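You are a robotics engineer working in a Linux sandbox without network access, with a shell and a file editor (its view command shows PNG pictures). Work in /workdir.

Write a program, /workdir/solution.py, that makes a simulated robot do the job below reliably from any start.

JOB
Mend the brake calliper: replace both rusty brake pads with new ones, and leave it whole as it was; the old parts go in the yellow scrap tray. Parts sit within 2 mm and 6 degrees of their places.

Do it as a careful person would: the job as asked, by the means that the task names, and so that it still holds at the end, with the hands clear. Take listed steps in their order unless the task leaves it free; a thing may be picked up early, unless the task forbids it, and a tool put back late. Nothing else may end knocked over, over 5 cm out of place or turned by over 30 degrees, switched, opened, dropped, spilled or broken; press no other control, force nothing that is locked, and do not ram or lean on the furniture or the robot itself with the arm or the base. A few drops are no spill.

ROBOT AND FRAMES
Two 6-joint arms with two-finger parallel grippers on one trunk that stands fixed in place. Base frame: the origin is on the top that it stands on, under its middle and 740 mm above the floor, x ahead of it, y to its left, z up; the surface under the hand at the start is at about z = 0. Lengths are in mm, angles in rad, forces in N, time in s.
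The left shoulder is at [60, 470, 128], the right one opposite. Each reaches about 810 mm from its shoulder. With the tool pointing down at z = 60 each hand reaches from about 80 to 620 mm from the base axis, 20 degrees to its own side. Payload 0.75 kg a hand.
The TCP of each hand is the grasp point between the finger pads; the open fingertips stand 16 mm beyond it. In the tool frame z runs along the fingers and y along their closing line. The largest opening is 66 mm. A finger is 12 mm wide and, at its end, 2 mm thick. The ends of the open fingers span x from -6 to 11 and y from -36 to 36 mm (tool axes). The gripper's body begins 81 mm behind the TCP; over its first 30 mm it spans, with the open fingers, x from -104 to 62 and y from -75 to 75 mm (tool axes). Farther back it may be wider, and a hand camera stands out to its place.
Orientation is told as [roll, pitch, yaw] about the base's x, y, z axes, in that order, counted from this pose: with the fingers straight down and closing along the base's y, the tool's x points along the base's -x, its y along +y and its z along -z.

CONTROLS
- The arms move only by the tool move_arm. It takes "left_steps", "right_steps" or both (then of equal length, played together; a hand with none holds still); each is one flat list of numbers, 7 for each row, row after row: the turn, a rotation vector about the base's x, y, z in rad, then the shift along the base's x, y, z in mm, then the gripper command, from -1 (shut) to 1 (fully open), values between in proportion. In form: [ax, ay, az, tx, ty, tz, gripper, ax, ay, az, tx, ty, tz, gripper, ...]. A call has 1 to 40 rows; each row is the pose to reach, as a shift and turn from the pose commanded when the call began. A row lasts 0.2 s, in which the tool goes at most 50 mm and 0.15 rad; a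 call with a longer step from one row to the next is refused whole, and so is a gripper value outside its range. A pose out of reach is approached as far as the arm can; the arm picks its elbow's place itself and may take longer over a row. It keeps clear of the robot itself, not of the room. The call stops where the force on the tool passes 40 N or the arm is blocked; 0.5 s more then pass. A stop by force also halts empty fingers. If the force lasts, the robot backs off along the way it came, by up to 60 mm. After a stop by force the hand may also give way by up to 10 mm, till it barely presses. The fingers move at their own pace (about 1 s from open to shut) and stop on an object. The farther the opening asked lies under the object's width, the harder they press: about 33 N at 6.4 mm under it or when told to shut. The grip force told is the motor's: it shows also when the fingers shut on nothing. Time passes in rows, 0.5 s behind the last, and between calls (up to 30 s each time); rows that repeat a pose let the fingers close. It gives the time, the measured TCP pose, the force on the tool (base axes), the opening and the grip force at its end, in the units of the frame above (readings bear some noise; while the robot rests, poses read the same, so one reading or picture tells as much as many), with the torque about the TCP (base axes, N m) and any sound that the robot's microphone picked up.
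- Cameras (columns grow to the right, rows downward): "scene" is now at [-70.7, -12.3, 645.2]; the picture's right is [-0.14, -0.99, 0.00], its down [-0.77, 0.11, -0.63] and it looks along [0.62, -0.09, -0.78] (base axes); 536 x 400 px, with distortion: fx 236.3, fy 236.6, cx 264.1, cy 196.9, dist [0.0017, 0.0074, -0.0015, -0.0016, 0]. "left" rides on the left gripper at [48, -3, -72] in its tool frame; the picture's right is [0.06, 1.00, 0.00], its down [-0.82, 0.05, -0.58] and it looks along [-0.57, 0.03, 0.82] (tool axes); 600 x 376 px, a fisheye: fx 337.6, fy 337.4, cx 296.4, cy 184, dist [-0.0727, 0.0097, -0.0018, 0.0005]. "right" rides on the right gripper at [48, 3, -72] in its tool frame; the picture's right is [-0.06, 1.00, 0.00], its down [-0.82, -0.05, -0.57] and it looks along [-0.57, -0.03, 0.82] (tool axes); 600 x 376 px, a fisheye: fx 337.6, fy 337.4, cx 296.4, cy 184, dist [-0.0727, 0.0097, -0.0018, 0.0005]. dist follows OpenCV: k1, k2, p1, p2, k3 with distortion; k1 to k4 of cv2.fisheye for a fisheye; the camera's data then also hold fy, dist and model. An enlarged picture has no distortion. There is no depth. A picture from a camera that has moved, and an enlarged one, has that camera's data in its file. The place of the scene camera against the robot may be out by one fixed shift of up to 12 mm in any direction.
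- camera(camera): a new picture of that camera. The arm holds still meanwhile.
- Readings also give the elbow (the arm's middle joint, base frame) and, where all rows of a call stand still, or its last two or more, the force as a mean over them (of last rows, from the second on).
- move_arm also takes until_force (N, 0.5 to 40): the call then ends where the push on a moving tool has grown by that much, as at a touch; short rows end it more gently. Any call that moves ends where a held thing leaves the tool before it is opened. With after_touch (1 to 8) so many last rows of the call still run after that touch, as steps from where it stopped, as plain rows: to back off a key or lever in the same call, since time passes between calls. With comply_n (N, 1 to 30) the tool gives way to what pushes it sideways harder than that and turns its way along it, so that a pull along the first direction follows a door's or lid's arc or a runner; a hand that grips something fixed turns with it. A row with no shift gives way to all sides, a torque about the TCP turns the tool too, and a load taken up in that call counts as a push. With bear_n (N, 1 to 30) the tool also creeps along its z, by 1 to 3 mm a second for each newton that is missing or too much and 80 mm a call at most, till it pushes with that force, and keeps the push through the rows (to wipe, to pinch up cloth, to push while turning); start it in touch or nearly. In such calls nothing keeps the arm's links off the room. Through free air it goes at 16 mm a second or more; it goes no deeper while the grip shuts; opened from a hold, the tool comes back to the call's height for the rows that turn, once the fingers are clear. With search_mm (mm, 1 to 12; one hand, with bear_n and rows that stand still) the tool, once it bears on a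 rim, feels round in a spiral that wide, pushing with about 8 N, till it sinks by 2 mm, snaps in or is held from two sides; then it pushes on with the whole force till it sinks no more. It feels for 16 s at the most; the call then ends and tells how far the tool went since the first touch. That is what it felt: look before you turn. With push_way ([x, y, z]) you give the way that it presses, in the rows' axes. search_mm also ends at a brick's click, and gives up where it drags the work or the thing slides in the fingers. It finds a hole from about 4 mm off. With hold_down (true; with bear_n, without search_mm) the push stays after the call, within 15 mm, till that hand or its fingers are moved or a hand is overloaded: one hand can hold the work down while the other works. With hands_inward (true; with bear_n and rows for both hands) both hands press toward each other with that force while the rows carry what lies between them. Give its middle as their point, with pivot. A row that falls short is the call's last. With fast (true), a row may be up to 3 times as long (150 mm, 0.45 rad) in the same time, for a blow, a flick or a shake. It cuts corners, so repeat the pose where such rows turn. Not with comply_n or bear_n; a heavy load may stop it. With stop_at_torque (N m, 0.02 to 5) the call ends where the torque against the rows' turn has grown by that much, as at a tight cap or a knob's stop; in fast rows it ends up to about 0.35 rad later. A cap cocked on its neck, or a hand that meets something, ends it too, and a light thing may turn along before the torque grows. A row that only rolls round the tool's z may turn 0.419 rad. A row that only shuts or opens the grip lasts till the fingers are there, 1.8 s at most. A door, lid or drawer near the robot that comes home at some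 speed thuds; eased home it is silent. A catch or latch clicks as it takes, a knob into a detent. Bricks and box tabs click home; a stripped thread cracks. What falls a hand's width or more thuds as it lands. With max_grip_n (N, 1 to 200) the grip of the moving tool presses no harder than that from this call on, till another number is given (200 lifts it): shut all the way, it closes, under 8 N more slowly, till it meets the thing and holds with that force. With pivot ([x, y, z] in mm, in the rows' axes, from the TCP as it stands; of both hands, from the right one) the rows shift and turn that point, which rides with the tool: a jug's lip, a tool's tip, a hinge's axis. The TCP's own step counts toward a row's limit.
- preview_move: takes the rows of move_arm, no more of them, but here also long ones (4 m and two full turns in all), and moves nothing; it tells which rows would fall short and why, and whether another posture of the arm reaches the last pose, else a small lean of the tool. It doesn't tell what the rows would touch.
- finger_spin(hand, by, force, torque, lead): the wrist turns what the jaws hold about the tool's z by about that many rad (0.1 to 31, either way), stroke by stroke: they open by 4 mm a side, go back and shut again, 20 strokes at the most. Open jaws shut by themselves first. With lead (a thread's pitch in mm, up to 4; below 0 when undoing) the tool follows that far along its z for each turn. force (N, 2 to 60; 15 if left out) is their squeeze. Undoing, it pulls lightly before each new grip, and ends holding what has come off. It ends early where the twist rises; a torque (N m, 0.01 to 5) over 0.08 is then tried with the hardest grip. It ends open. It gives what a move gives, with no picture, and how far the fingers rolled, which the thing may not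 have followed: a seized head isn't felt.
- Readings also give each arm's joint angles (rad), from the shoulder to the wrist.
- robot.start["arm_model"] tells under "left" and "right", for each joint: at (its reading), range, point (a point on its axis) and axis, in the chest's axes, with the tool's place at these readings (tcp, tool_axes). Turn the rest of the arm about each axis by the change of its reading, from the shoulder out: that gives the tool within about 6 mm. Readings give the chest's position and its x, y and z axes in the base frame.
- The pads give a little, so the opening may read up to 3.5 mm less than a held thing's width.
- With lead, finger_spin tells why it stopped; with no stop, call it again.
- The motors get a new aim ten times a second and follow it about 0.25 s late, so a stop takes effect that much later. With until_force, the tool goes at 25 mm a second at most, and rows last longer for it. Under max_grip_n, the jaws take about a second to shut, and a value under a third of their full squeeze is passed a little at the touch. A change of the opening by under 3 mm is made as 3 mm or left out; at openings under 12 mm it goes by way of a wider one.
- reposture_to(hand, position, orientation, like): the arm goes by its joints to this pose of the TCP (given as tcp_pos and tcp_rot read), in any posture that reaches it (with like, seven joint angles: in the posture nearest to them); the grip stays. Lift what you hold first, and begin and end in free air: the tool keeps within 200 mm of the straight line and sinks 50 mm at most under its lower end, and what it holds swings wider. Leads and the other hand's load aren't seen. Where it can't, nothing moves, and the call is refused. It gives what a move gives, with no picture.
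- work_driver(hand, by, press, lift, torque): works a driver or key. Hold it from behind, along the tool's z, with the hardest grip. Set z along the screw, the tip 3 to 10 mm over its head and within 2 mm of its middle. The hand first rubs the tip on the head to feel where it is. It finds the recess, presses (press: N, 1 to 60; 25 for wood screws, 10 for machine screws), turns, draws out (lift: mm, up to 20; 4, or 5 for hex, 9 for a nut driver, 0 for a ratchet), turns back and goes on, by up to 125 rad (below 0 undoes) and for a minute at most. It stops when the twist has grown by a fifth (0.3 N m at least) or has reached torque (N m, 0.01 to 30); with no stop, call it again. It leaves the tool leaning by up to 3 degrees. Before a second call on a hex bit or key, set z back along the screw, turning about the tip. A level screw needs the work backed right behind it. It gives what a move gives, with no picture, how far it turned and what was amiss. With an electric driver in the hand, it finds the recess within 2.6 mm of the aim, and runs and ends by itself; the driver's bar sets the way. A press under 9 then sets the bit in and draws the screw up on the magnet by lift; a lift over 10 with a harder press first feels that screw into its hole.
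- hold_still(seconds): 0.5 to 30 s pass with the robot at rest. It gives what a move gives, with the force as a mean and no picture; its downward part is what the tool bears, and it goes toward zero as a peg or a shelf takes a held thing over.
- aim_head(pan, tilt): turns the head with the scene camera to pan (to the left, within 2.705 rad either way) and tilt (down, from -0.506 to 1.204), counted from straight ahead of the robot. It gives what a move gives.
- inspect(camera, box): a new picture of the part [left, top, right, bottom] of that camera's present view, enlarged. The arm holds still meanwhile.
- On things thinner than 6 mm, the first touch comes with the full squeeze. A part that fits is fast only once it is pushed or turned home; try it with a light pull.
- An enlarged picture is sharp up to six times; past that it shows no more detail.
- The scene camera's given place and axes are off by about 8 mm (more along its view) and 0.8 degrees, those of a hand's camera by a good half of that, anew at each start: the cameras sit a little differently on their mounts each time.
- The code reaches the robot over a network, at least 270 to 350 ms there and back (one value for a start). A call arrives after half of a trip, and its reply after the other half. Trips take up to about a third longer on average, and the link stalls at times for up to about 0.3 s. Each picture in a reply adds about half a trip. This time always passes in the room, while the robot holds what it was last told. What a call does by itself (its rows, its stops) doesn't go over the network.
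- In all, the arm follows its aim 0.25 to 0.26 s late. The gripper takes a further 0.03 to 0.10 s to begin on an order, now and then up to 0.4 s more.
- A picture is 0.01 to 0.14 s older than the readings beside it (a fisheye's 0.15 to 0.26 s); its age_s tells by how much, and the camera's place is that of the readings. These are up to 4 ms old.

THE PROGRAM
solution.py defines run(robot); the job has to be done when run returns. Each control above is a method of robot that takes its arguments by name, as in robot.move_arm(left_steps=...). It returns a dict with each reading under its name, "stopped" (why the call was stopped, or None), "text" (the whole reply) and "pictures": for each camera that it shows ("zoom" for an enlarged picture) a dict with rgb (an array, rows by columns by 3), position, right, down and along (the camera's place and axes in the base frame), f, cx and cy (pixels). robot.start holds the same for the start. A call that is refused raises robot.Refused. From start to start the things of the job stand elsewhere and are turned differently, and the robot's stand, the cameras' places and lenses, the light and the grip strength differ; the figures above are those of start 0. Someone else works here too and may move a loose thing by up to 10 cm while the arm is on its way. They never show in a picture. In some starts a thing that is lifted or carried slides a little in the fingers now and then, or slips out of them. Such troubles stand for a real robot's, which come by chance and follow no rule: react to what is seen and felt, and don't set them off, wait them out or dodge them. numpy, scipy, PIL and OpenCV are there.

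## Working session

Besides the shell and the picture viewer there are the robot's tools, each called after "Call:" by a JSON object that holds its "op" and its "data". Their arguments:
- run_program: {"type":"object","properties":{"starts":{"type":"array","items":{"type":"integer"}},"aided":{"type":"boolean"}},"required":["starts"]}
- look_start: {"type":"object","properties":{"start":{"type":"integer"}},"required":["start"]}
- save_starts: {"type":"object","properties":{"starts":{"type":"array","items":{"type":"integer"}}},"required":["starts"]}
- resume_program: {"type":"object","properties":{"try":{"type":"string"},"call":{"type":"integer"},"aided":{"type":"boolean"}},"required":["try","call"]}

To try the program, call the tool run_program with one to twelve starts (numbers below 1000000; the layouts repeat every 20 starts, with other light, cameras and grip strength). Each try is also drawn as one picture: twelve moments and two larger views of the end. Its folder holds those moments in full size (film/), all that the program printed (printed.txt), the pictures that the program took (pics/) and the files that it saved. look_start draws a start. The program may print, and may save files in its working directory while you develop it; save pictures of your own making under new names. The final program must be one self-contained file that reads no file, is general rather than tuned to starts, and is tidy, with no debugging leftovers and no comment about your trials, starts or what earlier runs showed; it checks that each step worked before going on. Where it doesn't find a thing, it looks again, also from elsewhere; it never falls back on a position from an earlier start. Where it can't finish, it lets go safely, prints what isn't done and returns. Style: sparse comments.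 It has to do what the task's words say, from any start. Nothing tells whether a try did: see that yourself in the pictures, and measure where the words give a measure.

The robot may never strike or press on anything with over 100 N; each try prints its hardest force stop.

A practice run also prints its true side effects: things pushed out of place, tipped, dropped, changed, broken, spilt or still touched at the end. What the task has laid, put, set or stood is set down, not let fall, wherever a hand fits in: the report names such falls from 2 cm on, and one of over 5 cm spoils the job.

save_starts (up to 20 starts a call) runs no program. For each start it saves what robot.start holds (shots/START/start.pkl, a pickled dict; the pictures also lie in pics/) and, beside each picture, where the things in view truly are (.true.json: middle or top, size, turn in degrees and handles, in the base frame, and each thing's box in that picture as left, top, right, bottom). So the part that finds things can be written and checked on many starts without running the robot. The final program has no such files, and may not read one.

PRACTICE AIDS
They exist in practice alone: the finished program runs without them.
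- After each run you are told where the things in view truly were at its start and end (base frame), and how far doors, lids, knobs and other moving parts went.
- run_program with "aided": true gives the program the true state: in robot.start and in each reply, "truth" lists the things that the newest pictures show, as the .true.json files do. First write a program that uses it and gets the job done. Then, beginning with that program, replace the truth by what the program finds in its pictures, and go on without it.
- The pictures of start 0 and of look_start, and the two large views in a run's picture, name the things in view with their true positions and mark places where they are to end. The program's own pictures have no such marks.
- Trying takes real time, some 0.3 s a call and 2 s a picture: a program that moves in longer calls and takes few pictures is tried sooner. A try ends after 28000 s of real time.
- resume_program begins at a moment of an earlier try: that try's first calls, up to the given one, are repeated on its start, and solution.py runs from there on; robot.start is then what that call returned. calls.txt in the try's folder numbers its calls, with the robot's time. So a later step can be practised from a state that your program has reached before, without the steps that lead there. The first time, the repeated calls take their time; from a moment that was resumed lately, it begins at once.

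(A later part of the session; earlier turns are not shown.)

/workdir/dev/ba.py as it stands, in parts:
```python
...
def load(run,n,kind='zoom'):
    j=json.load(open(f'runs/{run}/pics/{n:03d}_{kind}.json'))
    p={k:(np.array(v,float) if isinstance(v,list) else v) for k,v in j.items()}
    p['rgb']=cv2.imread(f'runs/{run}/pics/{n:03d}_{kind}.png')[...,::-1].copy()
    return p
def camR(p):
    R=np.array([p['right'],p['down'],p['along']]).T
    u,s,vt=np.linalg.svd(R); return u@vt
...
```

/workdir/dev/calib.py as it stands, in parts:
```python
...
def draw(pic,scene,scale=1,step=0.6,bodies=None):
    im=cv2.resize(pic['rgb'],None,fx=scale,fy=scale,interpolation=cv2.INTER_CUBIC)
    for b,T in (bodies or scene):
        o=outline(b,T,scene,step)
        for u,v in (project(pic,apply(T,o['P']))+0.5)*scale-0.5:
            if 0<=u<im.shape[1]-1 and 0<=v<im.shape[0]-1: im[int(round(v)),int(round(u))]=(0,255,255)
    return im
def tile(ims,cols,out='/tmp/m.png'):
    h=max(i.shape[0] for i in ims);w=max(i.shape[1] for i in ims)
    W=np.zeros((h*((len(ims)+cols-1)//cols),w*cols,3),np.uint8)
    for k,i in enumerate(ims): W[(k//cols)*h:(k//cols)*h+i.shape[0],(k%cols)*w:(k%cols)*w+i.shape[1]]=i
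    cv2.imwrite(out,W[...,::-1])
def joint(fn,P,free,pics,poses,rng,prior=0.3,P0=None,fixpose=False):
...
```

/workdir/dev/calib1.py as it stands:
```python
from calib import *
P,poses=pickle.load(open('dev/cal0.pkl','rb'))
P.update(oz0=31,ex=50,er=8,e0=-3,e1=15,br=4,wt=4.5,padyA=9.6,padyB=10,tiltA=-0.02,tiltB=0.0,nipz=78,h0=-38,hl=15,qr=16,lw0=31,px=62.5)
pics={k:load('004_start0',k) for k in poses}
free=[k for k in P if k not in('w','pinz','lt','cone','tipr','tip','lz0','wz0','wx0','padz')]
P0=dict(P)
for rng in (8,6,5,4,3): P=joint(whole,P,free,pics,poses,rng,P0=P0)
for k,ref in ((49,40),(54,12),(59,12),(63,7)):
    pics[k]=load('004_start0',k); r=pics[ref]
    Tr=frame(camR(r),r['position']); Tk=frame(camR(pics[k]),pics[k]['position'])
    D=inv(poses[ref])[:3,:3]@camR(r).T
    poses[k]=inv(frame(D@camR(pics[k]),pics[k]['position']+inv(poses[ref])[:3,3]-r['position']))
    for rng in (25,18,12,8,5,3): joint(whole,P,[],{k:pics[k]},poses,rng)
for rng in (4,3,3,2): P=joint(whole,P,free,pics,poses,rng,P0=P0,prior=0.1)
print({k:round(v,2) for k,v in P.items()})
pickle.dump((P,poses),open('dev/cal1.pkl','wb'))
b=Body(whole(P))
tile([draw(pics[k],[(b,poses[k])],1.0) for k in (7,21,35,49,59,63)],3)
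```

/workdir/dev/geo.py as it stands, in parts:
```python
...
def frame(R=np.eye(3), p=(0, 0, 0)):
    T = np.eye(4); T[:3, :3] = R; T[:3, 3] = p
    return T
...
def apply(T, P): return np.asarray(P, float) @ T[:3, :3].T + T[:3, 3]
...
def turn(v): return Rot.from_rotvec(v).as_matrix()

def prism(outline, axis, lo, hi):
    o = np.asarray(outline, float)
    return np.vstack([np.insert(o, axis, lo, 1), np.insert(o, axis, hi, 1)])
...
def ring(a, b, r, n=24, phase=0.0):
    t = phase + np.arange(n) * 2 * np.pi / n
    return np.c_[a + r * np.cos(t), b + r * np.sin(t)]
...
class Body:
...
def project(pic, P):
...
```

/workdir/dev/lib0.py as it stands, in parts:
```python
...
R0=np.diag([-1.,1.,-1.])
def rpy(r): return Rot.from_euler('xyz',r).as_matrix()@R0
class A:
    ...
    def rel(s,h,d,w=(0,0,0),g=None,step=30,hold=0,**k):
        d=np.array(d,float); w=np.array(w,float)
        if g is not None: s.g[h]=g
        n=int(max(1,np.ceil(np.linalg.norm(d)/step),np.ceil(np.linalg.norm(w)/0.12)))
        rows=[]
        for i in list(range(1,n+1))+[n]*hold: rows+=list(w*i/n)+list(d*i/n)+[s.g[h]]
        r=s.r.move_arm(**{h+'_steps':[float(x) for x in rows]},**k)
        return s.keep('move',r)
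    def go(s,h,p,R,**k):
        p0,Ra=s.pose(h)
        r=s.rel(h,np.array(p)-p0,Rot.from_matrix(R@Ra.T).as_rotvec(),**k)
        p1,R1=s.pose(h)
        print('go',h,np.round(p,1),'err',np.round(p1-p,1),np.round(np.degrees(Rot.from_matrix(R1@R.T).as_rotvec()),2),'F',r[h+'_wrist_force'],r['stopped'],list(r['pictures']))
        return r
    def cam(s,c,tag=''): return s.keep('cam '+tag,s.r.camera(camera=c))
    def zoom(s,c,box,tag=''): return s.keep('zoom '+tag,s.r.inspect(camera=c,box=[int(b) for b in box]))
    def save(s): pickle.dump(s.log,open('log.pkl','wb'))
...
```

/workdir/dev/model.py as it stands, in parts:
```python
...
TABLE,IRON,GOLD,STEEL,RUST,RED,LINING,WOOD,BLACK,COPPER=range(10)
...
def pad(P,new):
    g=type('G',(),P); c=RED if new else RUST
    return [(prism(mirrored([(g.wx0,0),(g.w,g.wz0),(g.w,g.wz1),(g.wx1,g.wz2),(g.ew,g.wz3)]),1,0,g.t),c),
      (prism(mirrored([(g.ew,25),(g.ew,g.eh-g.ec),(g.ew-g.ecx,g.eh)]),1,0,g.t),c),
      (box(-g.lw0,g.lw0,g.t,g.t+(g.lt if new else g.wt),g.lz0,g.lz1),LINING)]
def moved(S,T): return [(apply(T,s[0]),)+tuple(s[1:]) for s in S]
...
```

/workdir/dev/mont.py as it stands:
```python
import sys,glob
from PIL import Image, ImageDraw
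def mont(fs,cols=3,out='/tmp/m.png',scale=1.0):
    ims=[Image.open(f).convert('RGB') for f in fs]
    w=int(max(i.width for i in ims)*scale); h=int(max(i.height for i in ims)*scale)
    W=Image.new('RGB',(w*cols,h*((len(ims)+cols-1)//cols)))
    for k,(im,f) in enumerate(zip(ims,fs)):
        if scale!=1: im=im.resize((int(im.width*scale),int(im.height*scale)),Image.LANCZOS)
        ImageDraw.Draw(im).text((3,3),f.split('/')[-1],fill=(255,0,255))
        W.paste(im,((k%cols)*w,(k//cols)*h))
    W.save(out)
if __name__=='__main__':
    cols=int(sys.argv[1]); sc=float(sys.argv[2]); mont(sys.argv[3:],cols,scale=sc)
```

View /tmp/m.png

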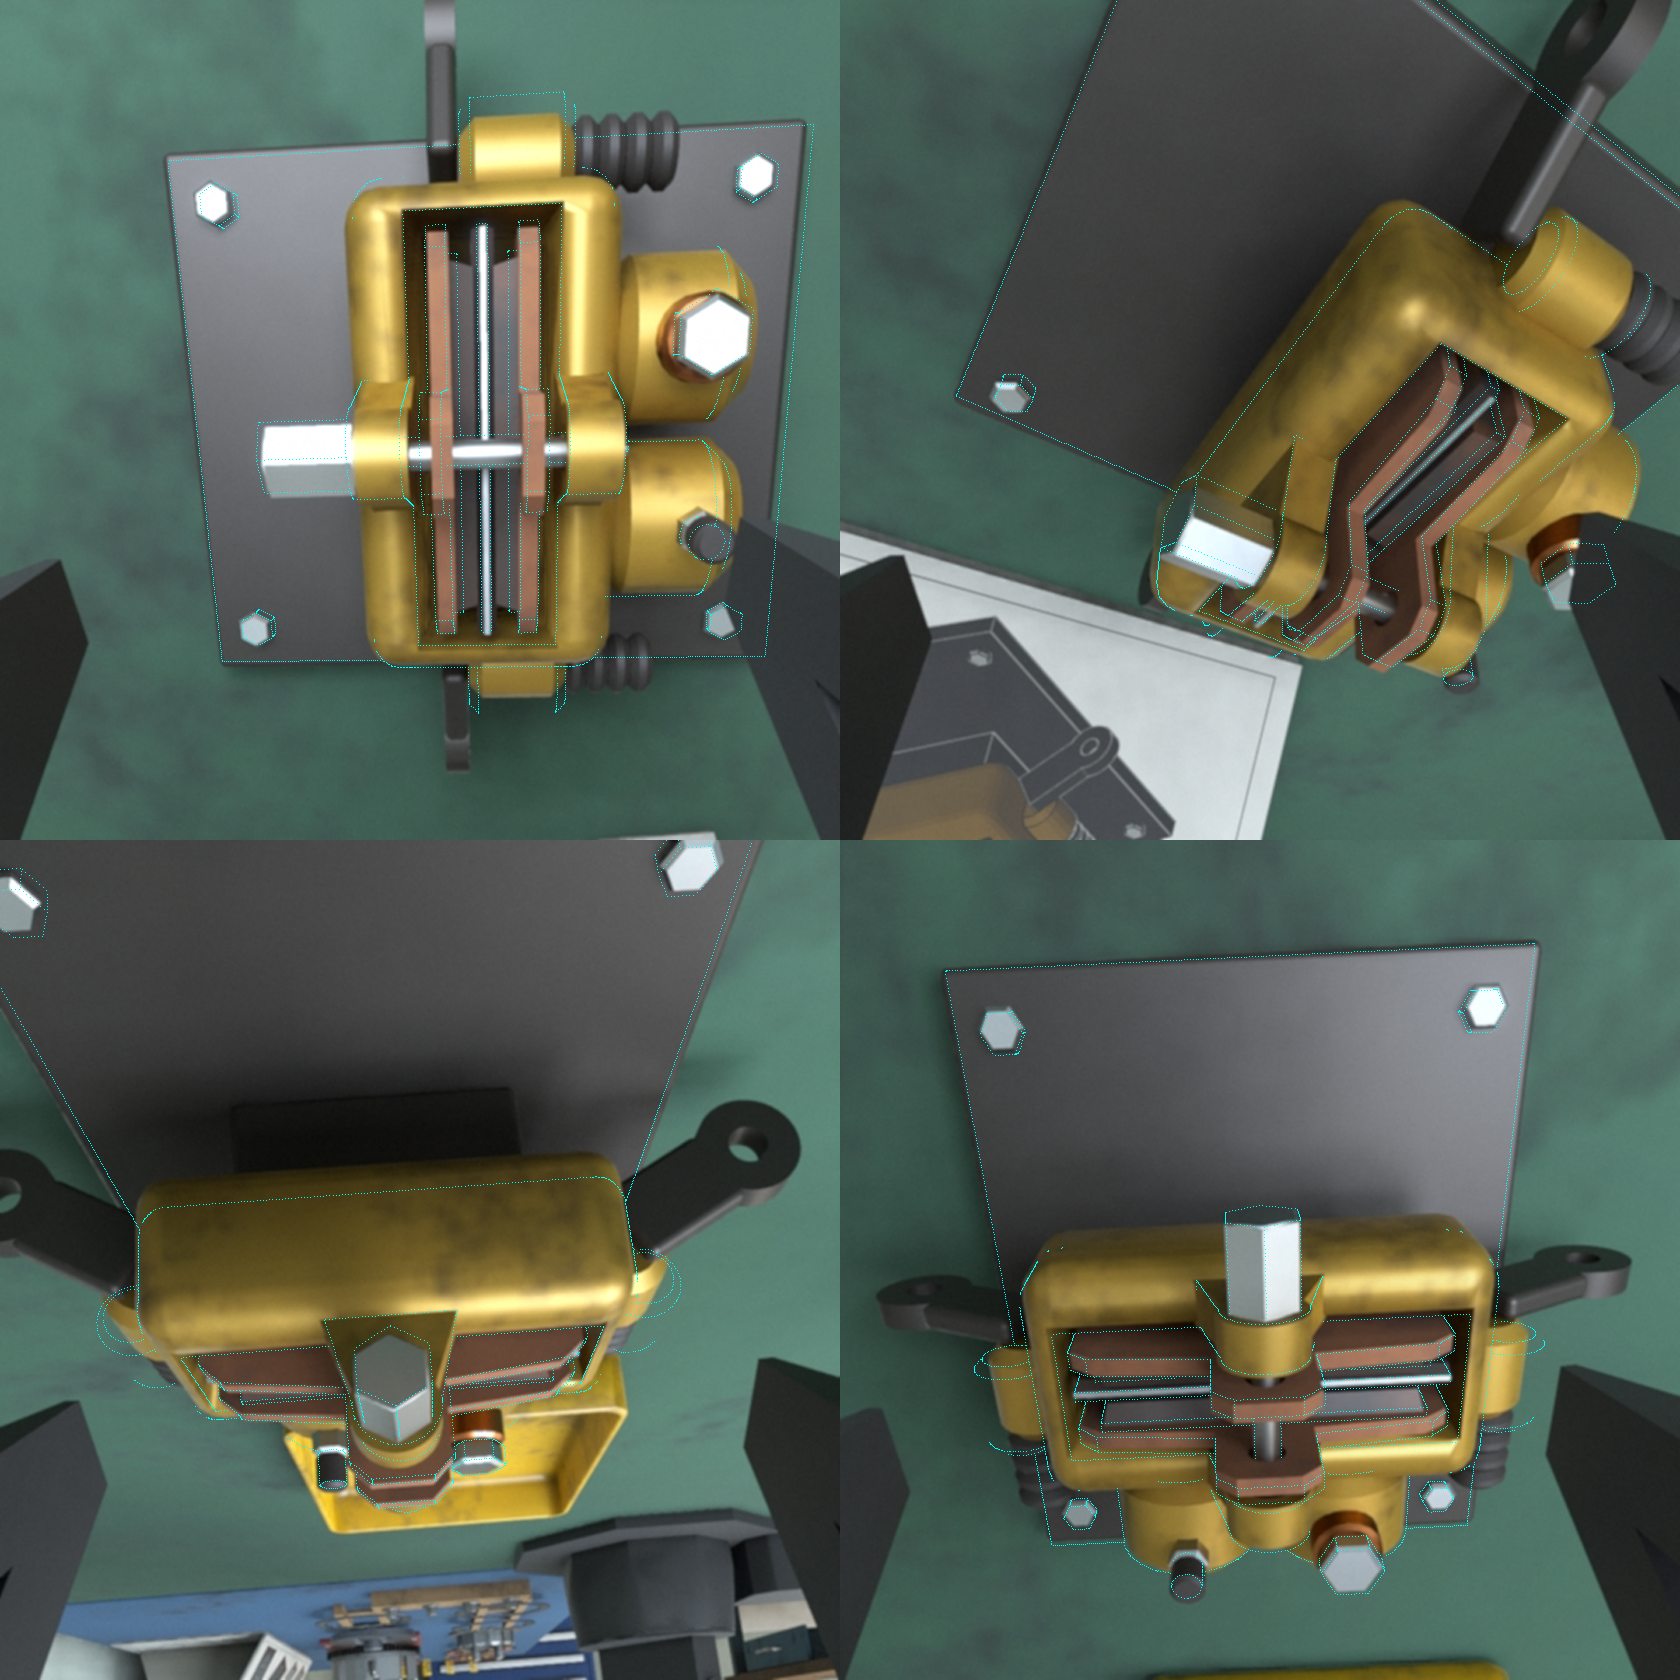

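```bash
cd /workdir; echo $PYTHONPATH; time python3 dev/calib1.py | tail -32 | cut -c1-1500
```

```text
rng 5 n 18703 med 0.4
rng 4 n 18470 med 0.38
rng 3 n 18016 med 0.35
rng 25 n 2777 med 1.6
rng 18 n 2786 med 0.77
rng 12 n 2770 med 0.57
rng 8 n 2760 med 0.5
rng 5 n 2727 med 0.44
rng 3 n 2656 med 0.39
rng 25 n 2646 med 2.03
rng 18 n 2691 med 0.76
rng 12 n 2665 med 0.57
rng 8 n 2653 med 0.46
rng 5 n 2624 med 0.41
rng 3 n 2540 med 0.38
rng 25 n 2370 med 4.8
rng 18 n 2340 med 2.07
rng 12 n 2354 med 0.58
rng 8 n 2260 med 0.37
rng 5 n 2206 med 0.33
rng 3 n 2138 med 0.31
rng 25 n 2450 med 4.9
rng 18 n 2490 med 2.74
rng 12 n 2524 med 2.04
rng 8 n 2371 med 1.58
rng 5 n 2112 med 1.1
rng 3 n 1911 med 0.8
rng 4 n 28029 med 0.38
rng 3 n 27558 med 0.35
rng 3 n 27736 med 0.34
rng 2 n 26554 med 0.31
{'px': 64.05, 'py': 74.18, 'pz': 7.59, 'bx': 53.09, 'by': 63.02, 'bz': 10.97, 'br': 4.15, 'ox': 47.16, 'oy': 25.99, 'oz0': 30.01, 'oz1': 63.97, 'orad': 6.82, 'sx': 41.98, 'sy': 14.54, 'l0': 13.36, 'l1': 22.6, 'lr': 8.58, 'lw': 11.96, 'lz': 62.96, 'qx': 18.06, 'qz': 46.1, 'qr': 16.55, 'q1': 47.14, 'q2': 48.33, 'qr2': 12.09, 'banx': 18.08, 'bany': 39.97, 'banz': 73.94, 'banr': 7.01, 'banz0': 68.99, 'nipx': 17.98, 'nipy': 42.09, 'nipz': 76.0, 'nipr': 3.99, 'ex': 51.42, 'ez': 47.2, 'er': 7.79, 'e0': -2.13, 'e1': 14.69, 'dz': 64.1, 'dx': 38.81, 'dy': 0.72, 'hl': 15.59, 'h0': -38.58, 'hr': 7.05, 'sr': 2.59, 'tip': 24.5, 'cone': 4, 'tipr': 1, 'pinz': 81, 'pinx': -0.06, 'w': 38, 'wz0': 4, 'wz1': 25.04, 'wx0': 34, 'wx1': 32.97, 'wz2': 29.13, 'wz3': 31.12, 'ew': 10.03, 'eh': 51.17, 'ec': 4.08, 'ecx': 3.97, 't': 3.77, 'lw0': 32.7, 'lz0': 3, 'lz1': 26.24, 'lt': 4.5, 'wt': 5.54, 'padyA': 10.69, 'padyB': 10.63, 'padz': 40, 'tiltA': -0.02, 'tiltB': -0.02, 'padxA': -0.08, 'padxB': -0.06}
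real	0m20.178s
user	0m32.548s
sys	0m0.449s
```

View /tmp/m.png

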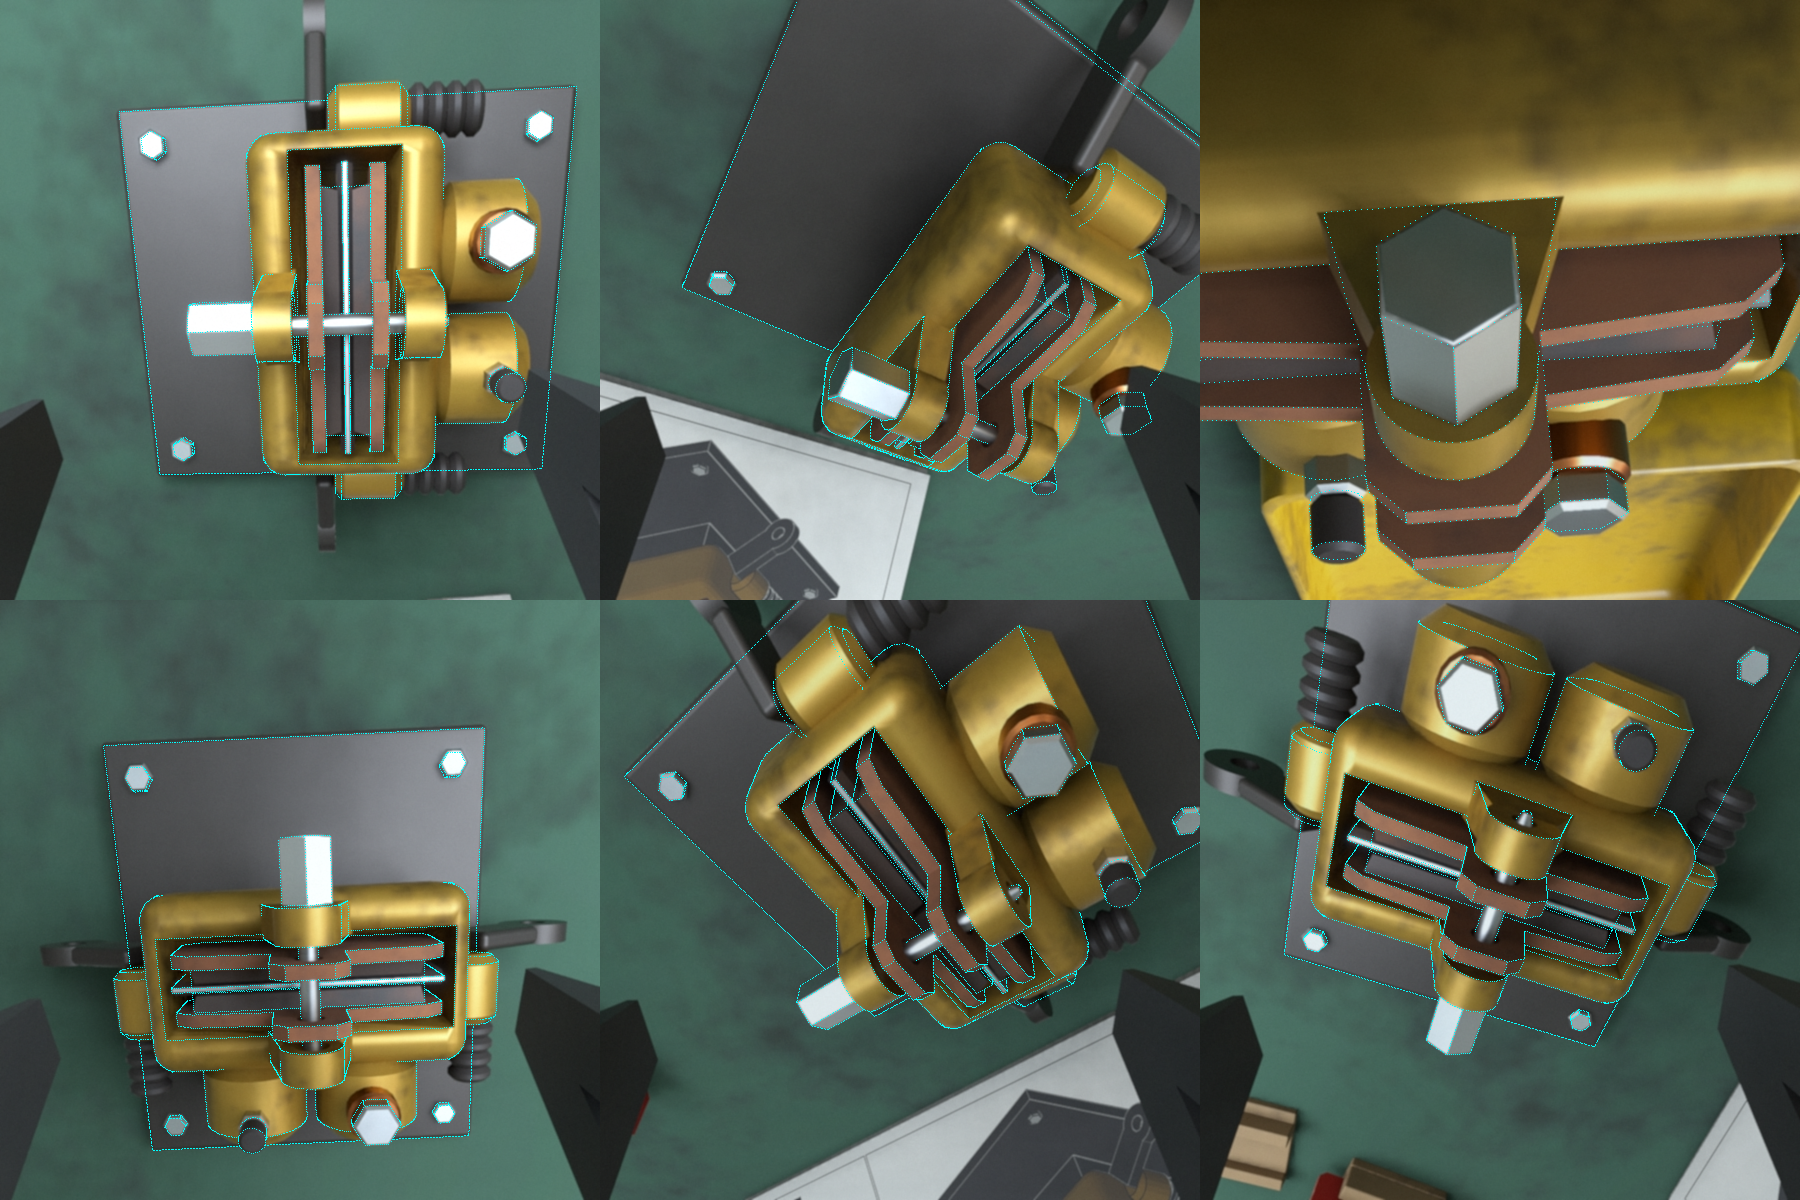

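```bash
cd /workdir; cat > dev/calib2.py <<'EOF'
from calib import *
P,cp=pickle.load(open('dev/cal1.pkl','rb'))
def errs():
    for k in cp:
        r=load('004_start0',k); T=inv(cp[k])
        print(k,np.round(T[:3,3]+[245,-70,0]-r['position'],1),np.round(np.degrees(Rot.from_matrix(T[:3,:3]@camR(r).T).as_rotvec()),2))
errs()
P.update(s1=19.2,s2=28.4,sh=20,sb=6,shx=26,shy=40,padyA=27,padyB=27,padz=6,tiltA=0.05,tiltB=0.05,lt=4.5,t=3.5,lw1=31,gr=0.6,hz=41,hrad=3,yawA=0,yawB=0,lch=0.01)
def npad(P):
    g=type('G',(),P)
    S=pad(P,1)[:2]
    for s in(-1,1):
        S.append((prism([(s*g.gr,g.t),(s*g.lw0,g.t),(s*g.lw1,g.t+g.lt),(s*g.gr,g.t+g.lt)],2,g.lz0,g.lz1),LINING))
    S.append((prism(ring(0,g.hz,g.hrad),1,-0.02,g.t+0.02),BLACK))
    return S
def stand(P):
    g=type('G',(),P)
    A=frame(turn([0,0,g.yawA])@turn([g.tiltA,0,0]),(g.padxA,-g.padyA,g.padz)); B=frame(turn([0,0,np.pi+g.yawB])@turn([g.tiltB,0,0]),(g.padxB,g.padyB,g.padz))
    return [(box(-g.shx,g.shx,-g.shy,g.shy,0,g.sb),WOOD),(box(-g.shx,g.shx,-g.s1,g.s1,g.sb,g.sh),WOOD),(box(-g.shx,g.shx,g.s2,g.shy,g.sb,g.sh),WOOD),(box(-g.shx,g.shx,-g.shy,-g.s2,g.sb,g.sh),WOOD)]+moved(npad(P),A)+moved(npad(P),B)
if __name__=='__main__':
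    pts=dict(a=(-26,-40,20),b=(-26,40,20),c=(26,-40,20),d=(26,40,20),e=(-26,-19.2,20),f=(-26,19.2,20),g=(26,-19.2,20),h=(26,19.2,20),
      A1=(-6,-29.5,57),A2=(6,-29.5,57),B1=(-6,29.5,57),B2=(6,29.5,57))
    obs={69:dict(a=(149,205),b=(563,263),c=(129,468),d=(508,521),A1=(178,338),A2=(171,413),B1=(516,380),B2=(500,457)),
     74:dict(a=(131,177),c=(175,428),d=(562,422),e=(250,175),f=(493,168),A1=(197,407),A2=(205,470),B1=(558,402),B2=(545,465)),
     78:dict(e=(163,193),f=(349,66),g=(326,388),b=(500,-20),A1=(181,446),A2=(226,483),B1=(485,322),B2=(528,358)),
     83:dict(e=(388,337),g=(129,303),A1=(283,502),A2=(218,495),B1=(352,288),B2=(257,277),d=(133,48)),
     88:dict(a=(290,108),c=(91,327),f=(497,369),h=(304,516),A1=(271,345),A2=(196,402)),
     93:dict(a=(428,188),c=(143,201),f=(419,492),h=(177,505),A1=(337,306),A2=(255,311))}
    del obs[78]['b']
    pics={k:load('004_start0',k) for k in obs}; poses={}
    W=frame(turn([0,0,np.radians(-9)]),(245,-296,0))
    for k,o in obs.items():
        p=pics[k]; T0=inv(frame(camR(p),p['position']))@W
        X=np.array([pts[n] for n in o],float); uv=np.array(list(o.values()),float)
        s=least_squares(lambda x:np.r_[(project(p,apply(T0@frame(turn(x[3:]),x[:3]),X))-uv).ravel(),x[3:]*100],np.zeros(6),loss='soft_l1')
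        poses[k]=T0@frame(turn(s.x[3:]),s.x[:3]); print(k,np.round(s.x,2),np.round(s.fun[:-3]))
    free='s1 s2 sb shx shy padyA padyB padz tiltA tiltB yawA yawB padxA padxB lt t lw0 lw1 gr hz hrad lz0 lz1 wz0 wx0 wz1 wx1 wz2 wz3 ew eh ec ecx'.split()
    P0=dict(P)
    for rng in (14,10,8,6,4,3,3,2): P=joint(stand,P,free,pics,poses,rng,P0=P0,prior=0.1)
    print({k:round(P[k],2) for k in free})
    pickle.dump((P,poses),open('dev/cal2.pkl','wb'))
    b=Body(stand(P))
    tile([draw(pics[k],[(b,poses[k])],1.0) for k in obs],3)
EOF
python3 dev/calib2.py
```

```text
7 [ 4.2 -5.9 -6.1] [-2.31  1.9   1.59]
12 [ 7.5 -8.5 -9. ] [-2.5   1.53  1.04]
16 [14.2 -9.3 -9.8] [-3.14  0.15 -0.17]
21 [ 12.3  -7.7 -10. ] [-3.24  0.53  0.11]
26 [  7.4  -6.1 -10.2] [-2.62  1.64  1.23]
30 [ 2.8  2.5 -8.5] [-0.21  2.01  2.75]
35 [ 3.2  1.2 -8.3] [-0.76  2.04  2.74]
40 [ 7.5 -8.5 -6.6] [-2.99  2.02  1.08]
44 [ 4.4 -5.2 -8.7] [-2.01  2.42  1.9 ]
49 [ 7.8 -9.5 -4.3] [-3.21  1.99  0.64]
54 [ 6.1 -7.8 -5.8] [-2.73  1.87  1.14]
59 [ 10.4  -9.5 -10.5] [-2.99  0.92  0.53]
63 [  8.2  -7.7 -11.6] [-2.62  1.35  1.05]
69 [ 6.52  8.02  0.88 -0.   -0.02 -0.03] [ 3.  1. -3. -1.  6.  0. -3. -7. -9. -0. -7. -1. 17.  5. 17.  0.]
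74 [-4.330e+00  1.387e+01  9.490e+00  4.000e-02 -1.000e-02 -2.000e-02] [  1.   2.   0.  -1.  -3.  -0.   5.  -0.  -4.  -0. -13.   2. -11.  -1.
  16.   1.  14.  -1.]
78 [-1.028e+01  1.650e+01  4.940e+00  1.000e-01  6.000e-02  1.000e-02] [ -0.   3.   5.   6.   2. -14. -10.   1. -11.  -1.   8. -17.  -1.  -0.]
83 [-6.440e+01 -7.400e+00  1.064e+01  1.000e-02  1.090e+00 -0.000e+00] [-399.  117.    1.    3.  -86.   -3.    5.  -33. -127.    1.    3.  -28.
    1.    0.]
88 [ 1.060e+00  9.910e+00  1.475e+01 -1.000e-02 -5.000e-02 -4.000e-02] [ 11.  10.  -2.   1.   8.  -3.  -0.  -0. -15.   1.   0.  -4.]
93 [ 2.56e+00  1.47e+01  8.69e+00 -1.00e-02 -4.00e-02 -2.00e-02] [ 4.  3. -3.  5.  2. -1. -0. -1. -0. -0. -0. -1.]
rng 14 n 6861 med 1.27
rng 10 n 6875 med 0.48
rng 8 n 7066 med 0.34
rng 6 n 7251 med 0.32
rng 4 n 7132 med 0.3
rng 3 n 7129 med 0.29
rng 3 n 7043 med 0.27
rng 2 n 6630 med 0.23
{'s1': 19.98, 's2': 29.95, 'sb': 0.61, 'shx': 26.05, 'shy': 40.13, 'padyA': 29.24, 'padyB': 29.26, 'padz': 7.4, 'tiltA': -0.05, 'tiltB': -0.05, 'yawA': -0.0, 'yawB': -0.0, 'padxA': 0.06, 'padxB': 0.08, 'lt': 4.61, 't': 3.61, 'lw0': 33.32, 'lw1': 32.0, 'gr': 0.88, 'hz': 40.66, 'hrad': 3.7, 'lz0': 0.36, 'lz1': 24.23, 'wz0': 2.18, 'wx0': 35.46, 'wz1': 24.46, 'wx1': 32.99, 'wz2': 28.49, 'wz3': 30.25, 'ew': 10.03, 'eh': 50.63, 'ec': 4.13, 'ecx': 3.99}
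```

```bash
cd /workdir; python3 - <<'EOF'
import re
s=open('dev/calib2.py').read()
s=s.replace("83:dict(e=(388,337),g=(129,303),A1=(283,502),A2=(218,495),B1=(352,288),B2=(257,277),d=(133,48))","83:dict(g=(388,337),e=(129,303),A2=(283,502),A1=(218,495),B2=(352,288),B1=(257,277),b=(133,48),d=(500,48))")
s=s.replace("errs()\nP","P").replace("s1=19.2,s2=28.4","s1=20,s2=30").replace("padyA=27,padyB=27,padz=6,tiltA=0.05,tiltB=0.05,lt=4.5,t=3.5,lw1=31,gr=0.6,hz=41,hrad=3,","padyA=29.2,padyB=29.2,padz=6.3,tiltA=-0.05,tiltB=-0.05,lt=4.5,t=3.5,lw1=32,lw0=33,gr=0.8,hz=41,hrad=3.7,eh=51,lz0=1,lz1=25,")
s=s.replace("-29.5,57","-26.5,57").replace(",29.5,57",",26.5,57").replace("19.2,20","20,20").replace("padyB padz tiltA","padyB tiltA").replace("'s1 s2 sb","'s1 s2 sh")
open('dev/calib2.py','w').write(s)
EOF
python3 dev/calib2.py | tail -3
```

```text
rng 3 n 7660 med 0.25
rng 2 n 7407 med 0.22
{'s1': 20.0, 's2': 29.97, 'sh': 18.86, 'shx': 26.09, 'shy': 40.15, 'padyA': 29.25, 'padyB': 29.25, 'tiltA': -0.05, 'tiltB': -0.05, 'yawA': -0.0, 'yawB': -0.0, 'padxA': 0.08, 'padxB': 0.08, 'lt': 4.6, 't': 3.63, 'lw0': 33.37, 'lw1': 32.01, 'gr': 0.86, 'hz': 40.51, 'hrad': 3.8, 'lz0': 0.28, 'lz1': 24.07, 'wz0': 2.24, 'wx0': 35.77, 'wz1': 24.43, 'wx1': 33.17, 'wz2': 28.31, 'wz3': 30.23, 'ew': 10.04, 'eh': 50.47, 'ec': 4.08, 'ecx': 3.97}
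```

View /tmp/m.png

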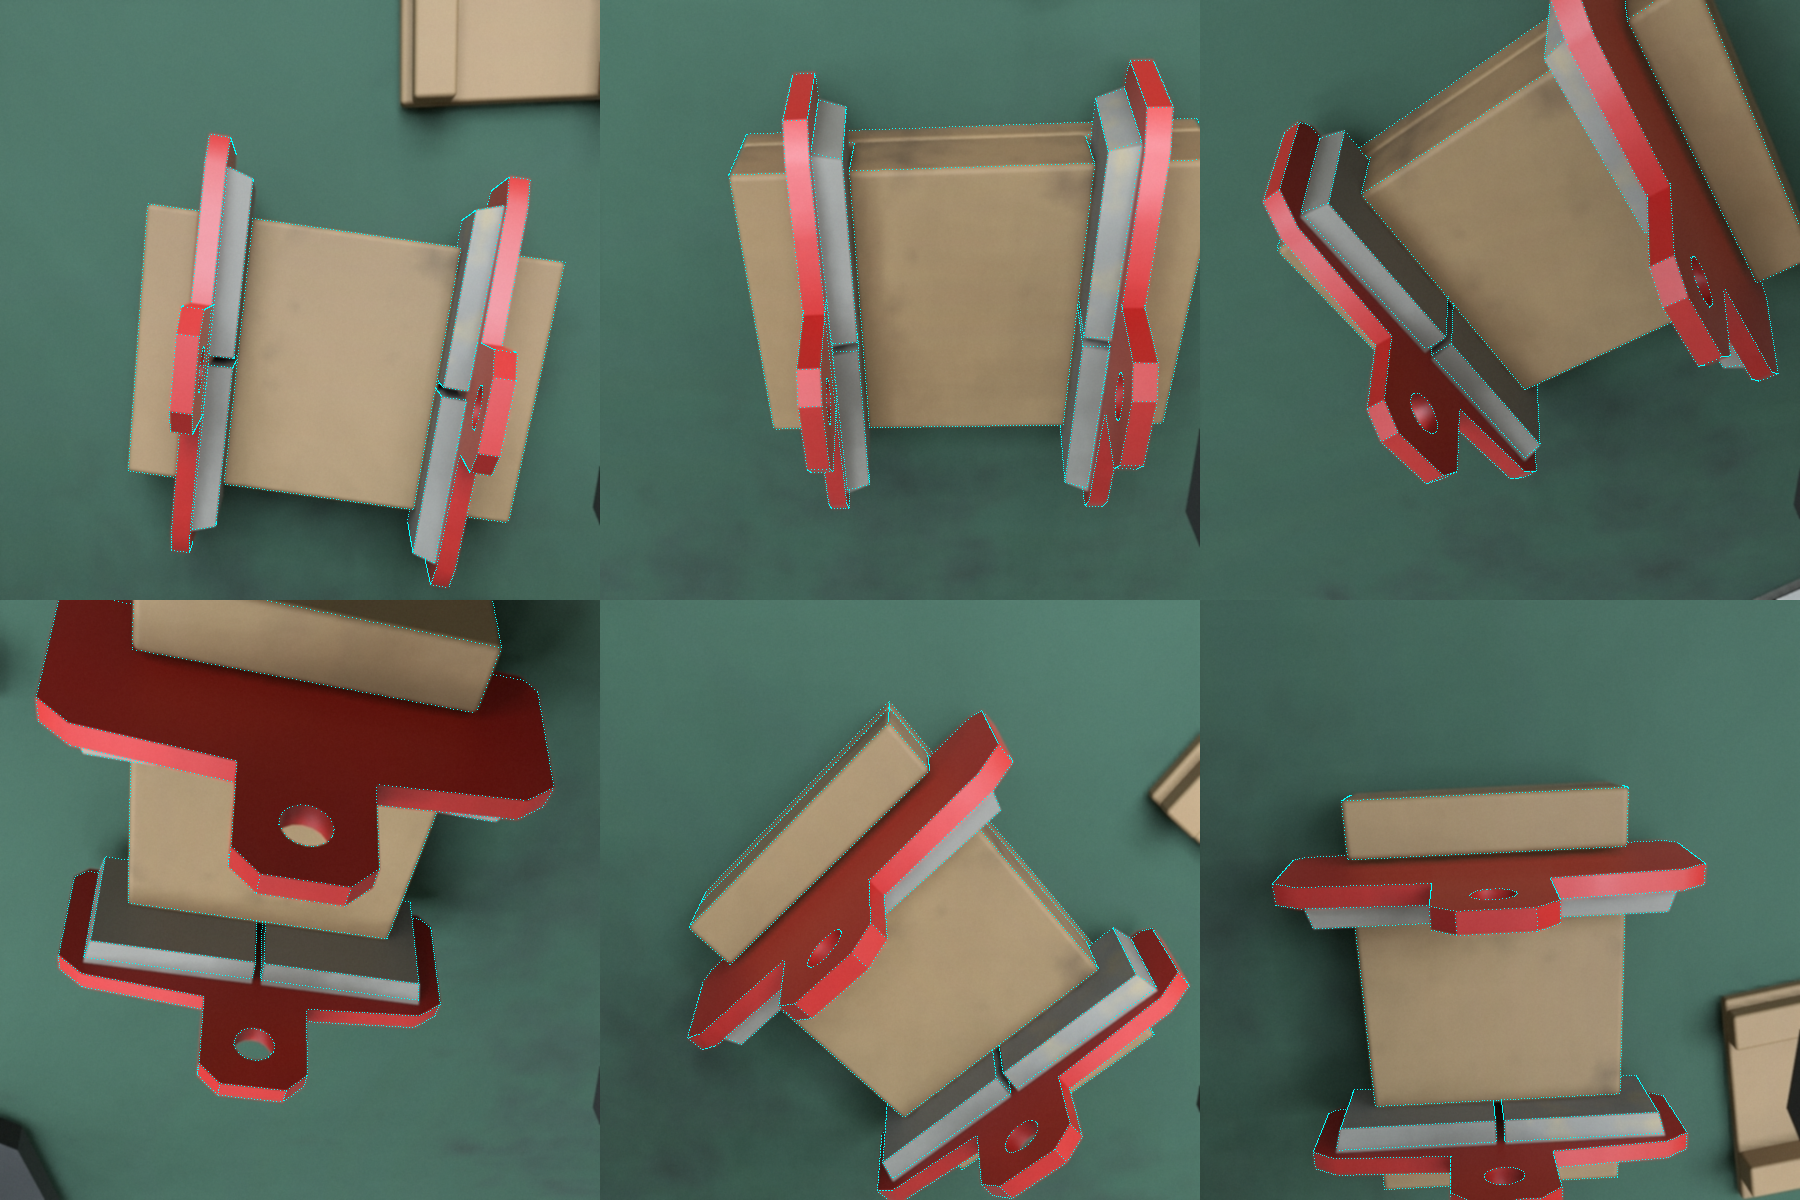

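```bash
cd /workdir; python3 dev/mont.py 5 0.55 $(for i in $(seq 0 19); do echo shots/$i/pics/000_right.png; done)
cat dev/lib0.py > solution.py; cat >> solution.py <<'EOF'
def proj(p,X):
    v=np.array(X)-p['position']; x,y,z=v@p['right'],v@p['down'],v@p['along']
    return p['cx']+p['f']*x/z, p['cy']+p['fy']*y/z
def run(robot):
    a=A(robot)
    a.rel('left',[0,100,0])
    for h,s in (('right',-1),('left',1)):
        R=Rot.from_euler('z',-s*0.6).as_matrix()@Rot.from_euler('y',0.3).as_matrix()@R0
        a.go(h,[200,s*250 if h=='right' else 330,200],R)
        for g in (1,0.5,0,-0.4,-0.65,-1):
            r=a.rel(h,[0,0,0],g=g,hold=1)
            print(h,g,r[h+'_grip_width'],r[h+'_grip_force'])
            a.cam(h,'f'); a.zoom(h,[150,40,450,340],'f')
    if robot.start['left_tcp_pos'][1]<100:
      for e in ((0,0,0),(0,0,1.57),(0,-0.9,0),(0,-0.9,0.8),(0.8,0,1.57)):
        r=a.go('right',[220,-150,330],rpy(e),g=-0.3)
        p=a.cam('scene')['pictures']['scene']
        u,v=proj(p,np.array(r['right_tcp_pos'])-15*rpy(e)[:,2])
        a.zoom('scene',[u-45,v-33,u+45,v+33],'sf')
    a.save()
EOF
```

```text
(no output)
```

View /tmp/m.png

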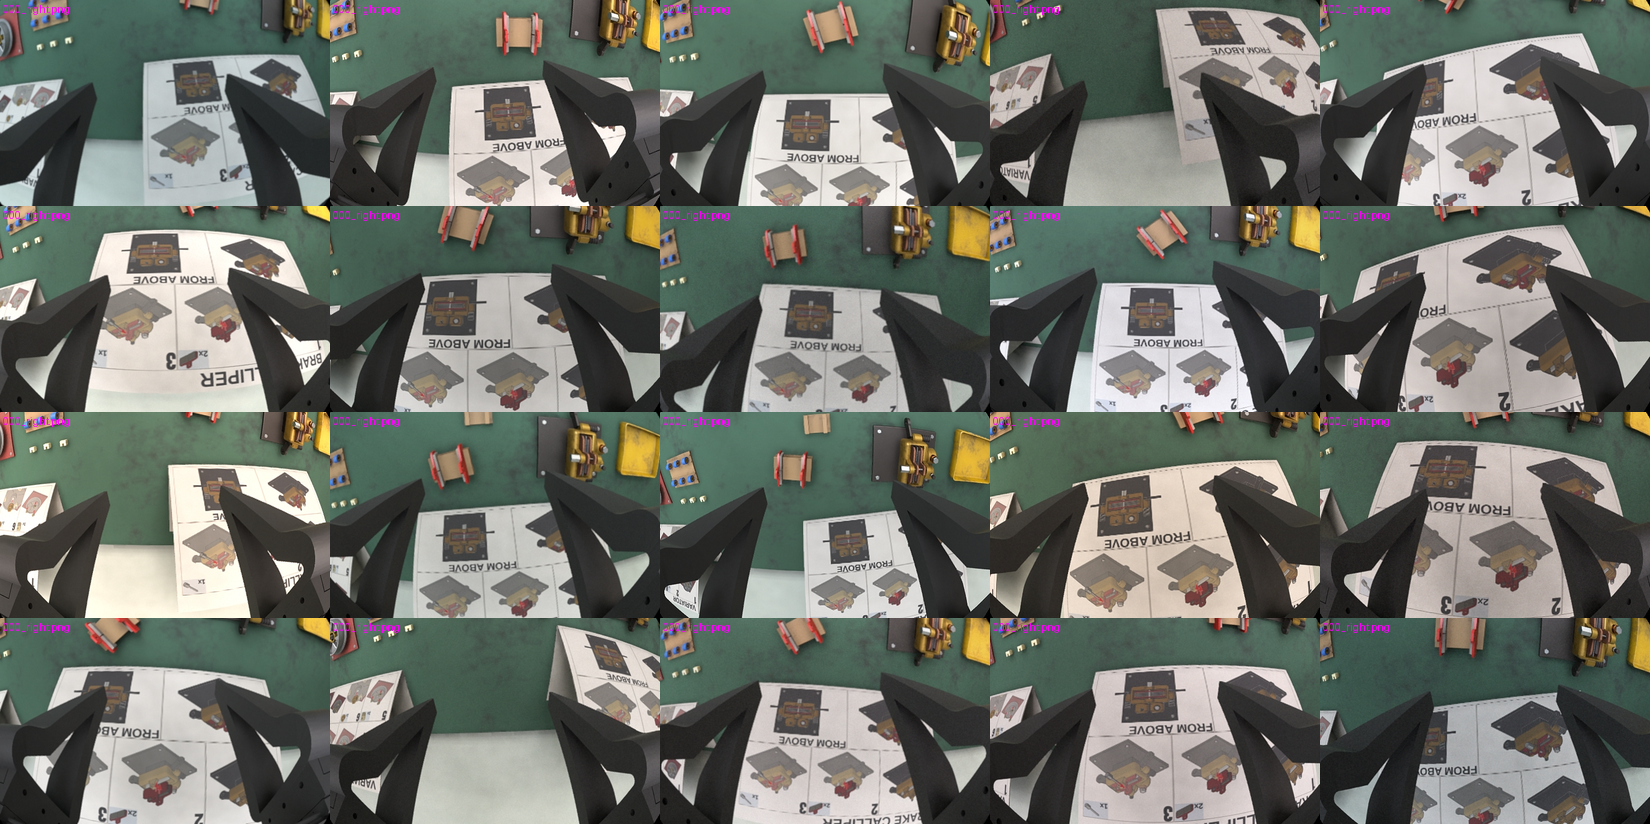

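Call:
{"op": "run_program", "data": {"starts": [0]}}

```text
start 0: the program ran to its end; ended at 54 s after 54 calls; force stops 0; side effects: none; picture: runs/005_start0/film.png
truly, at the start (base frame, mm): new brake pad middle [249.0, -272.0, 31.0], turned 81.0 degrees; new brake pad middle [241.0, -319.0, 31.0], turned -99.0 degrees; pad pin middle [245.0, -77.0, 81.0], turned -90.0 degrees; rusty brake pad middle [245.0, -64.0, 66.0], turned 90.0 degrees; rusty brake pad middle [245.0, -76.0, 66.0], turned -90.0 degrees; yellow scrap tray top [225.0, 150.0, 4.0], turned -90.0 degrees; scrap tray middle [225.0, 150.0, 14.0], turned -90.0 degrees; leaflet middle [478.0, -204.0, 133.0], turned -85.0 degrees; pad stand middle [245.0, -296.0, 10.0], turned -99.0 degrees; pin rest middle [175.0, -256.0, 7.0], turned -90.0 degrees; slide guide middle [324.0, -600.0, 9.0], turned 0.0 degrees; roller weight middle [254.0, -616.0, 16.0], turned -180.0 degrees; roller weight middle [197.0, -616.0, 16.0], turned 0.0 degrees; slide guide middle [324.0, -650.0, 9.0], turned 0.0 degrees; roller weight middle [254.0, -660.0, 16.0], turned -180.0 degrees; roller weight middle [197.0, -660.0, 16.0], turned 0.0 degrees
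truly, at the end (base frame, mm): new brake pad middle [249.0, -272.0, 31.0], turned 81.0 degrees; new brake pad middle [241.0, -319.0, 31.0], turned -99.0 degrees; pad pin middle [245.0, -77.0, 81.0], turned -90.0 degrees; rusty brake pad middle [245.0, -64.0, 66.0], turned 90.0 degrees; rusty brake pad middle [245.0, -76.0, 66.0], turned -90.0 degrees; yellow scrap tray top [225.0, 150.0, 4.0], turned -90.0 degrees; scrap tray middle [225.0, 150.0, 14.0], turned -90.0 degrees; pin rest middle [175.0, -256.0, 7.0], turned -90.0 degrees; leaflet middle [478.0, -204.0, 133.0], turned -85.0 degrees; pad stand middle [245.0, -296.0, 10.0], turned -99.0 degrees; spring bolt middle [195.0, 635.0, 15.0], turned -90.0 degrees; spring bolt middle [235.0, 635.0, 15.0], turned -90.0 degrees; spring bolt middle [155.0, 635.0, 15.0], turned -90.0 degrees; bolt block middle [215.0, 635.0, 8.0], turned -90.0 degrees; spring bolt middle [275.0, 635.0, 15.0], turned -90.0 degrees
go right [ 200 -250  200] err [-1.  -1.   3.4] [ 0.29 -0.43 -0.86] F [0.7, 0.1, 3.6] None []
right 1 66.0 0.0
right 0.5 49.9 0.0
right 0 33.0 0.0
right -0.4 20.0 0.1
right -0.65 12.1 0.0
right -1 0.0 25.8
go left [200 330 200] err [1.  0.6 8.9] [-1.27  0.38  0.67] F [3.3, -3.6, 1.6] None []
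left 1 66.0 0.0
left 0.5 49.9 0.0
left 0 33.0 0.0
left -0.4 20.0 0.1
left -0.65 12.1 0.1
left -1 0.0 26.0
go right [ 220 -150  330] err [ 0.7 -0.6 -5. ] [-0.92  0.68  1.32] F [-3.0, -7.4, -5.9] None []
go right [ 220 -150  330] err [-3.1  1.1  0.1] [-0.39  1.44 -0.86] F [-3.3, -3.8, -5.2] None []
go right [ 220 -150  330] err [ 2.5 -1.1  3. ] [-1.31 -0.37  0.23] F [1.6, -1.1, 1.3] None []
go right [ 220 -150  330] err [-1.7  3.1 -3.1] [ 0.05  0.3  -0.83] F [-1.0, 5.6, 3.2] None []
go right [ 220 -150  330] err [ 2.   4.5 -2.2] [ 2.92 -3.42 -5.93] F [-10.1, -5.0, -10.6] None []
```

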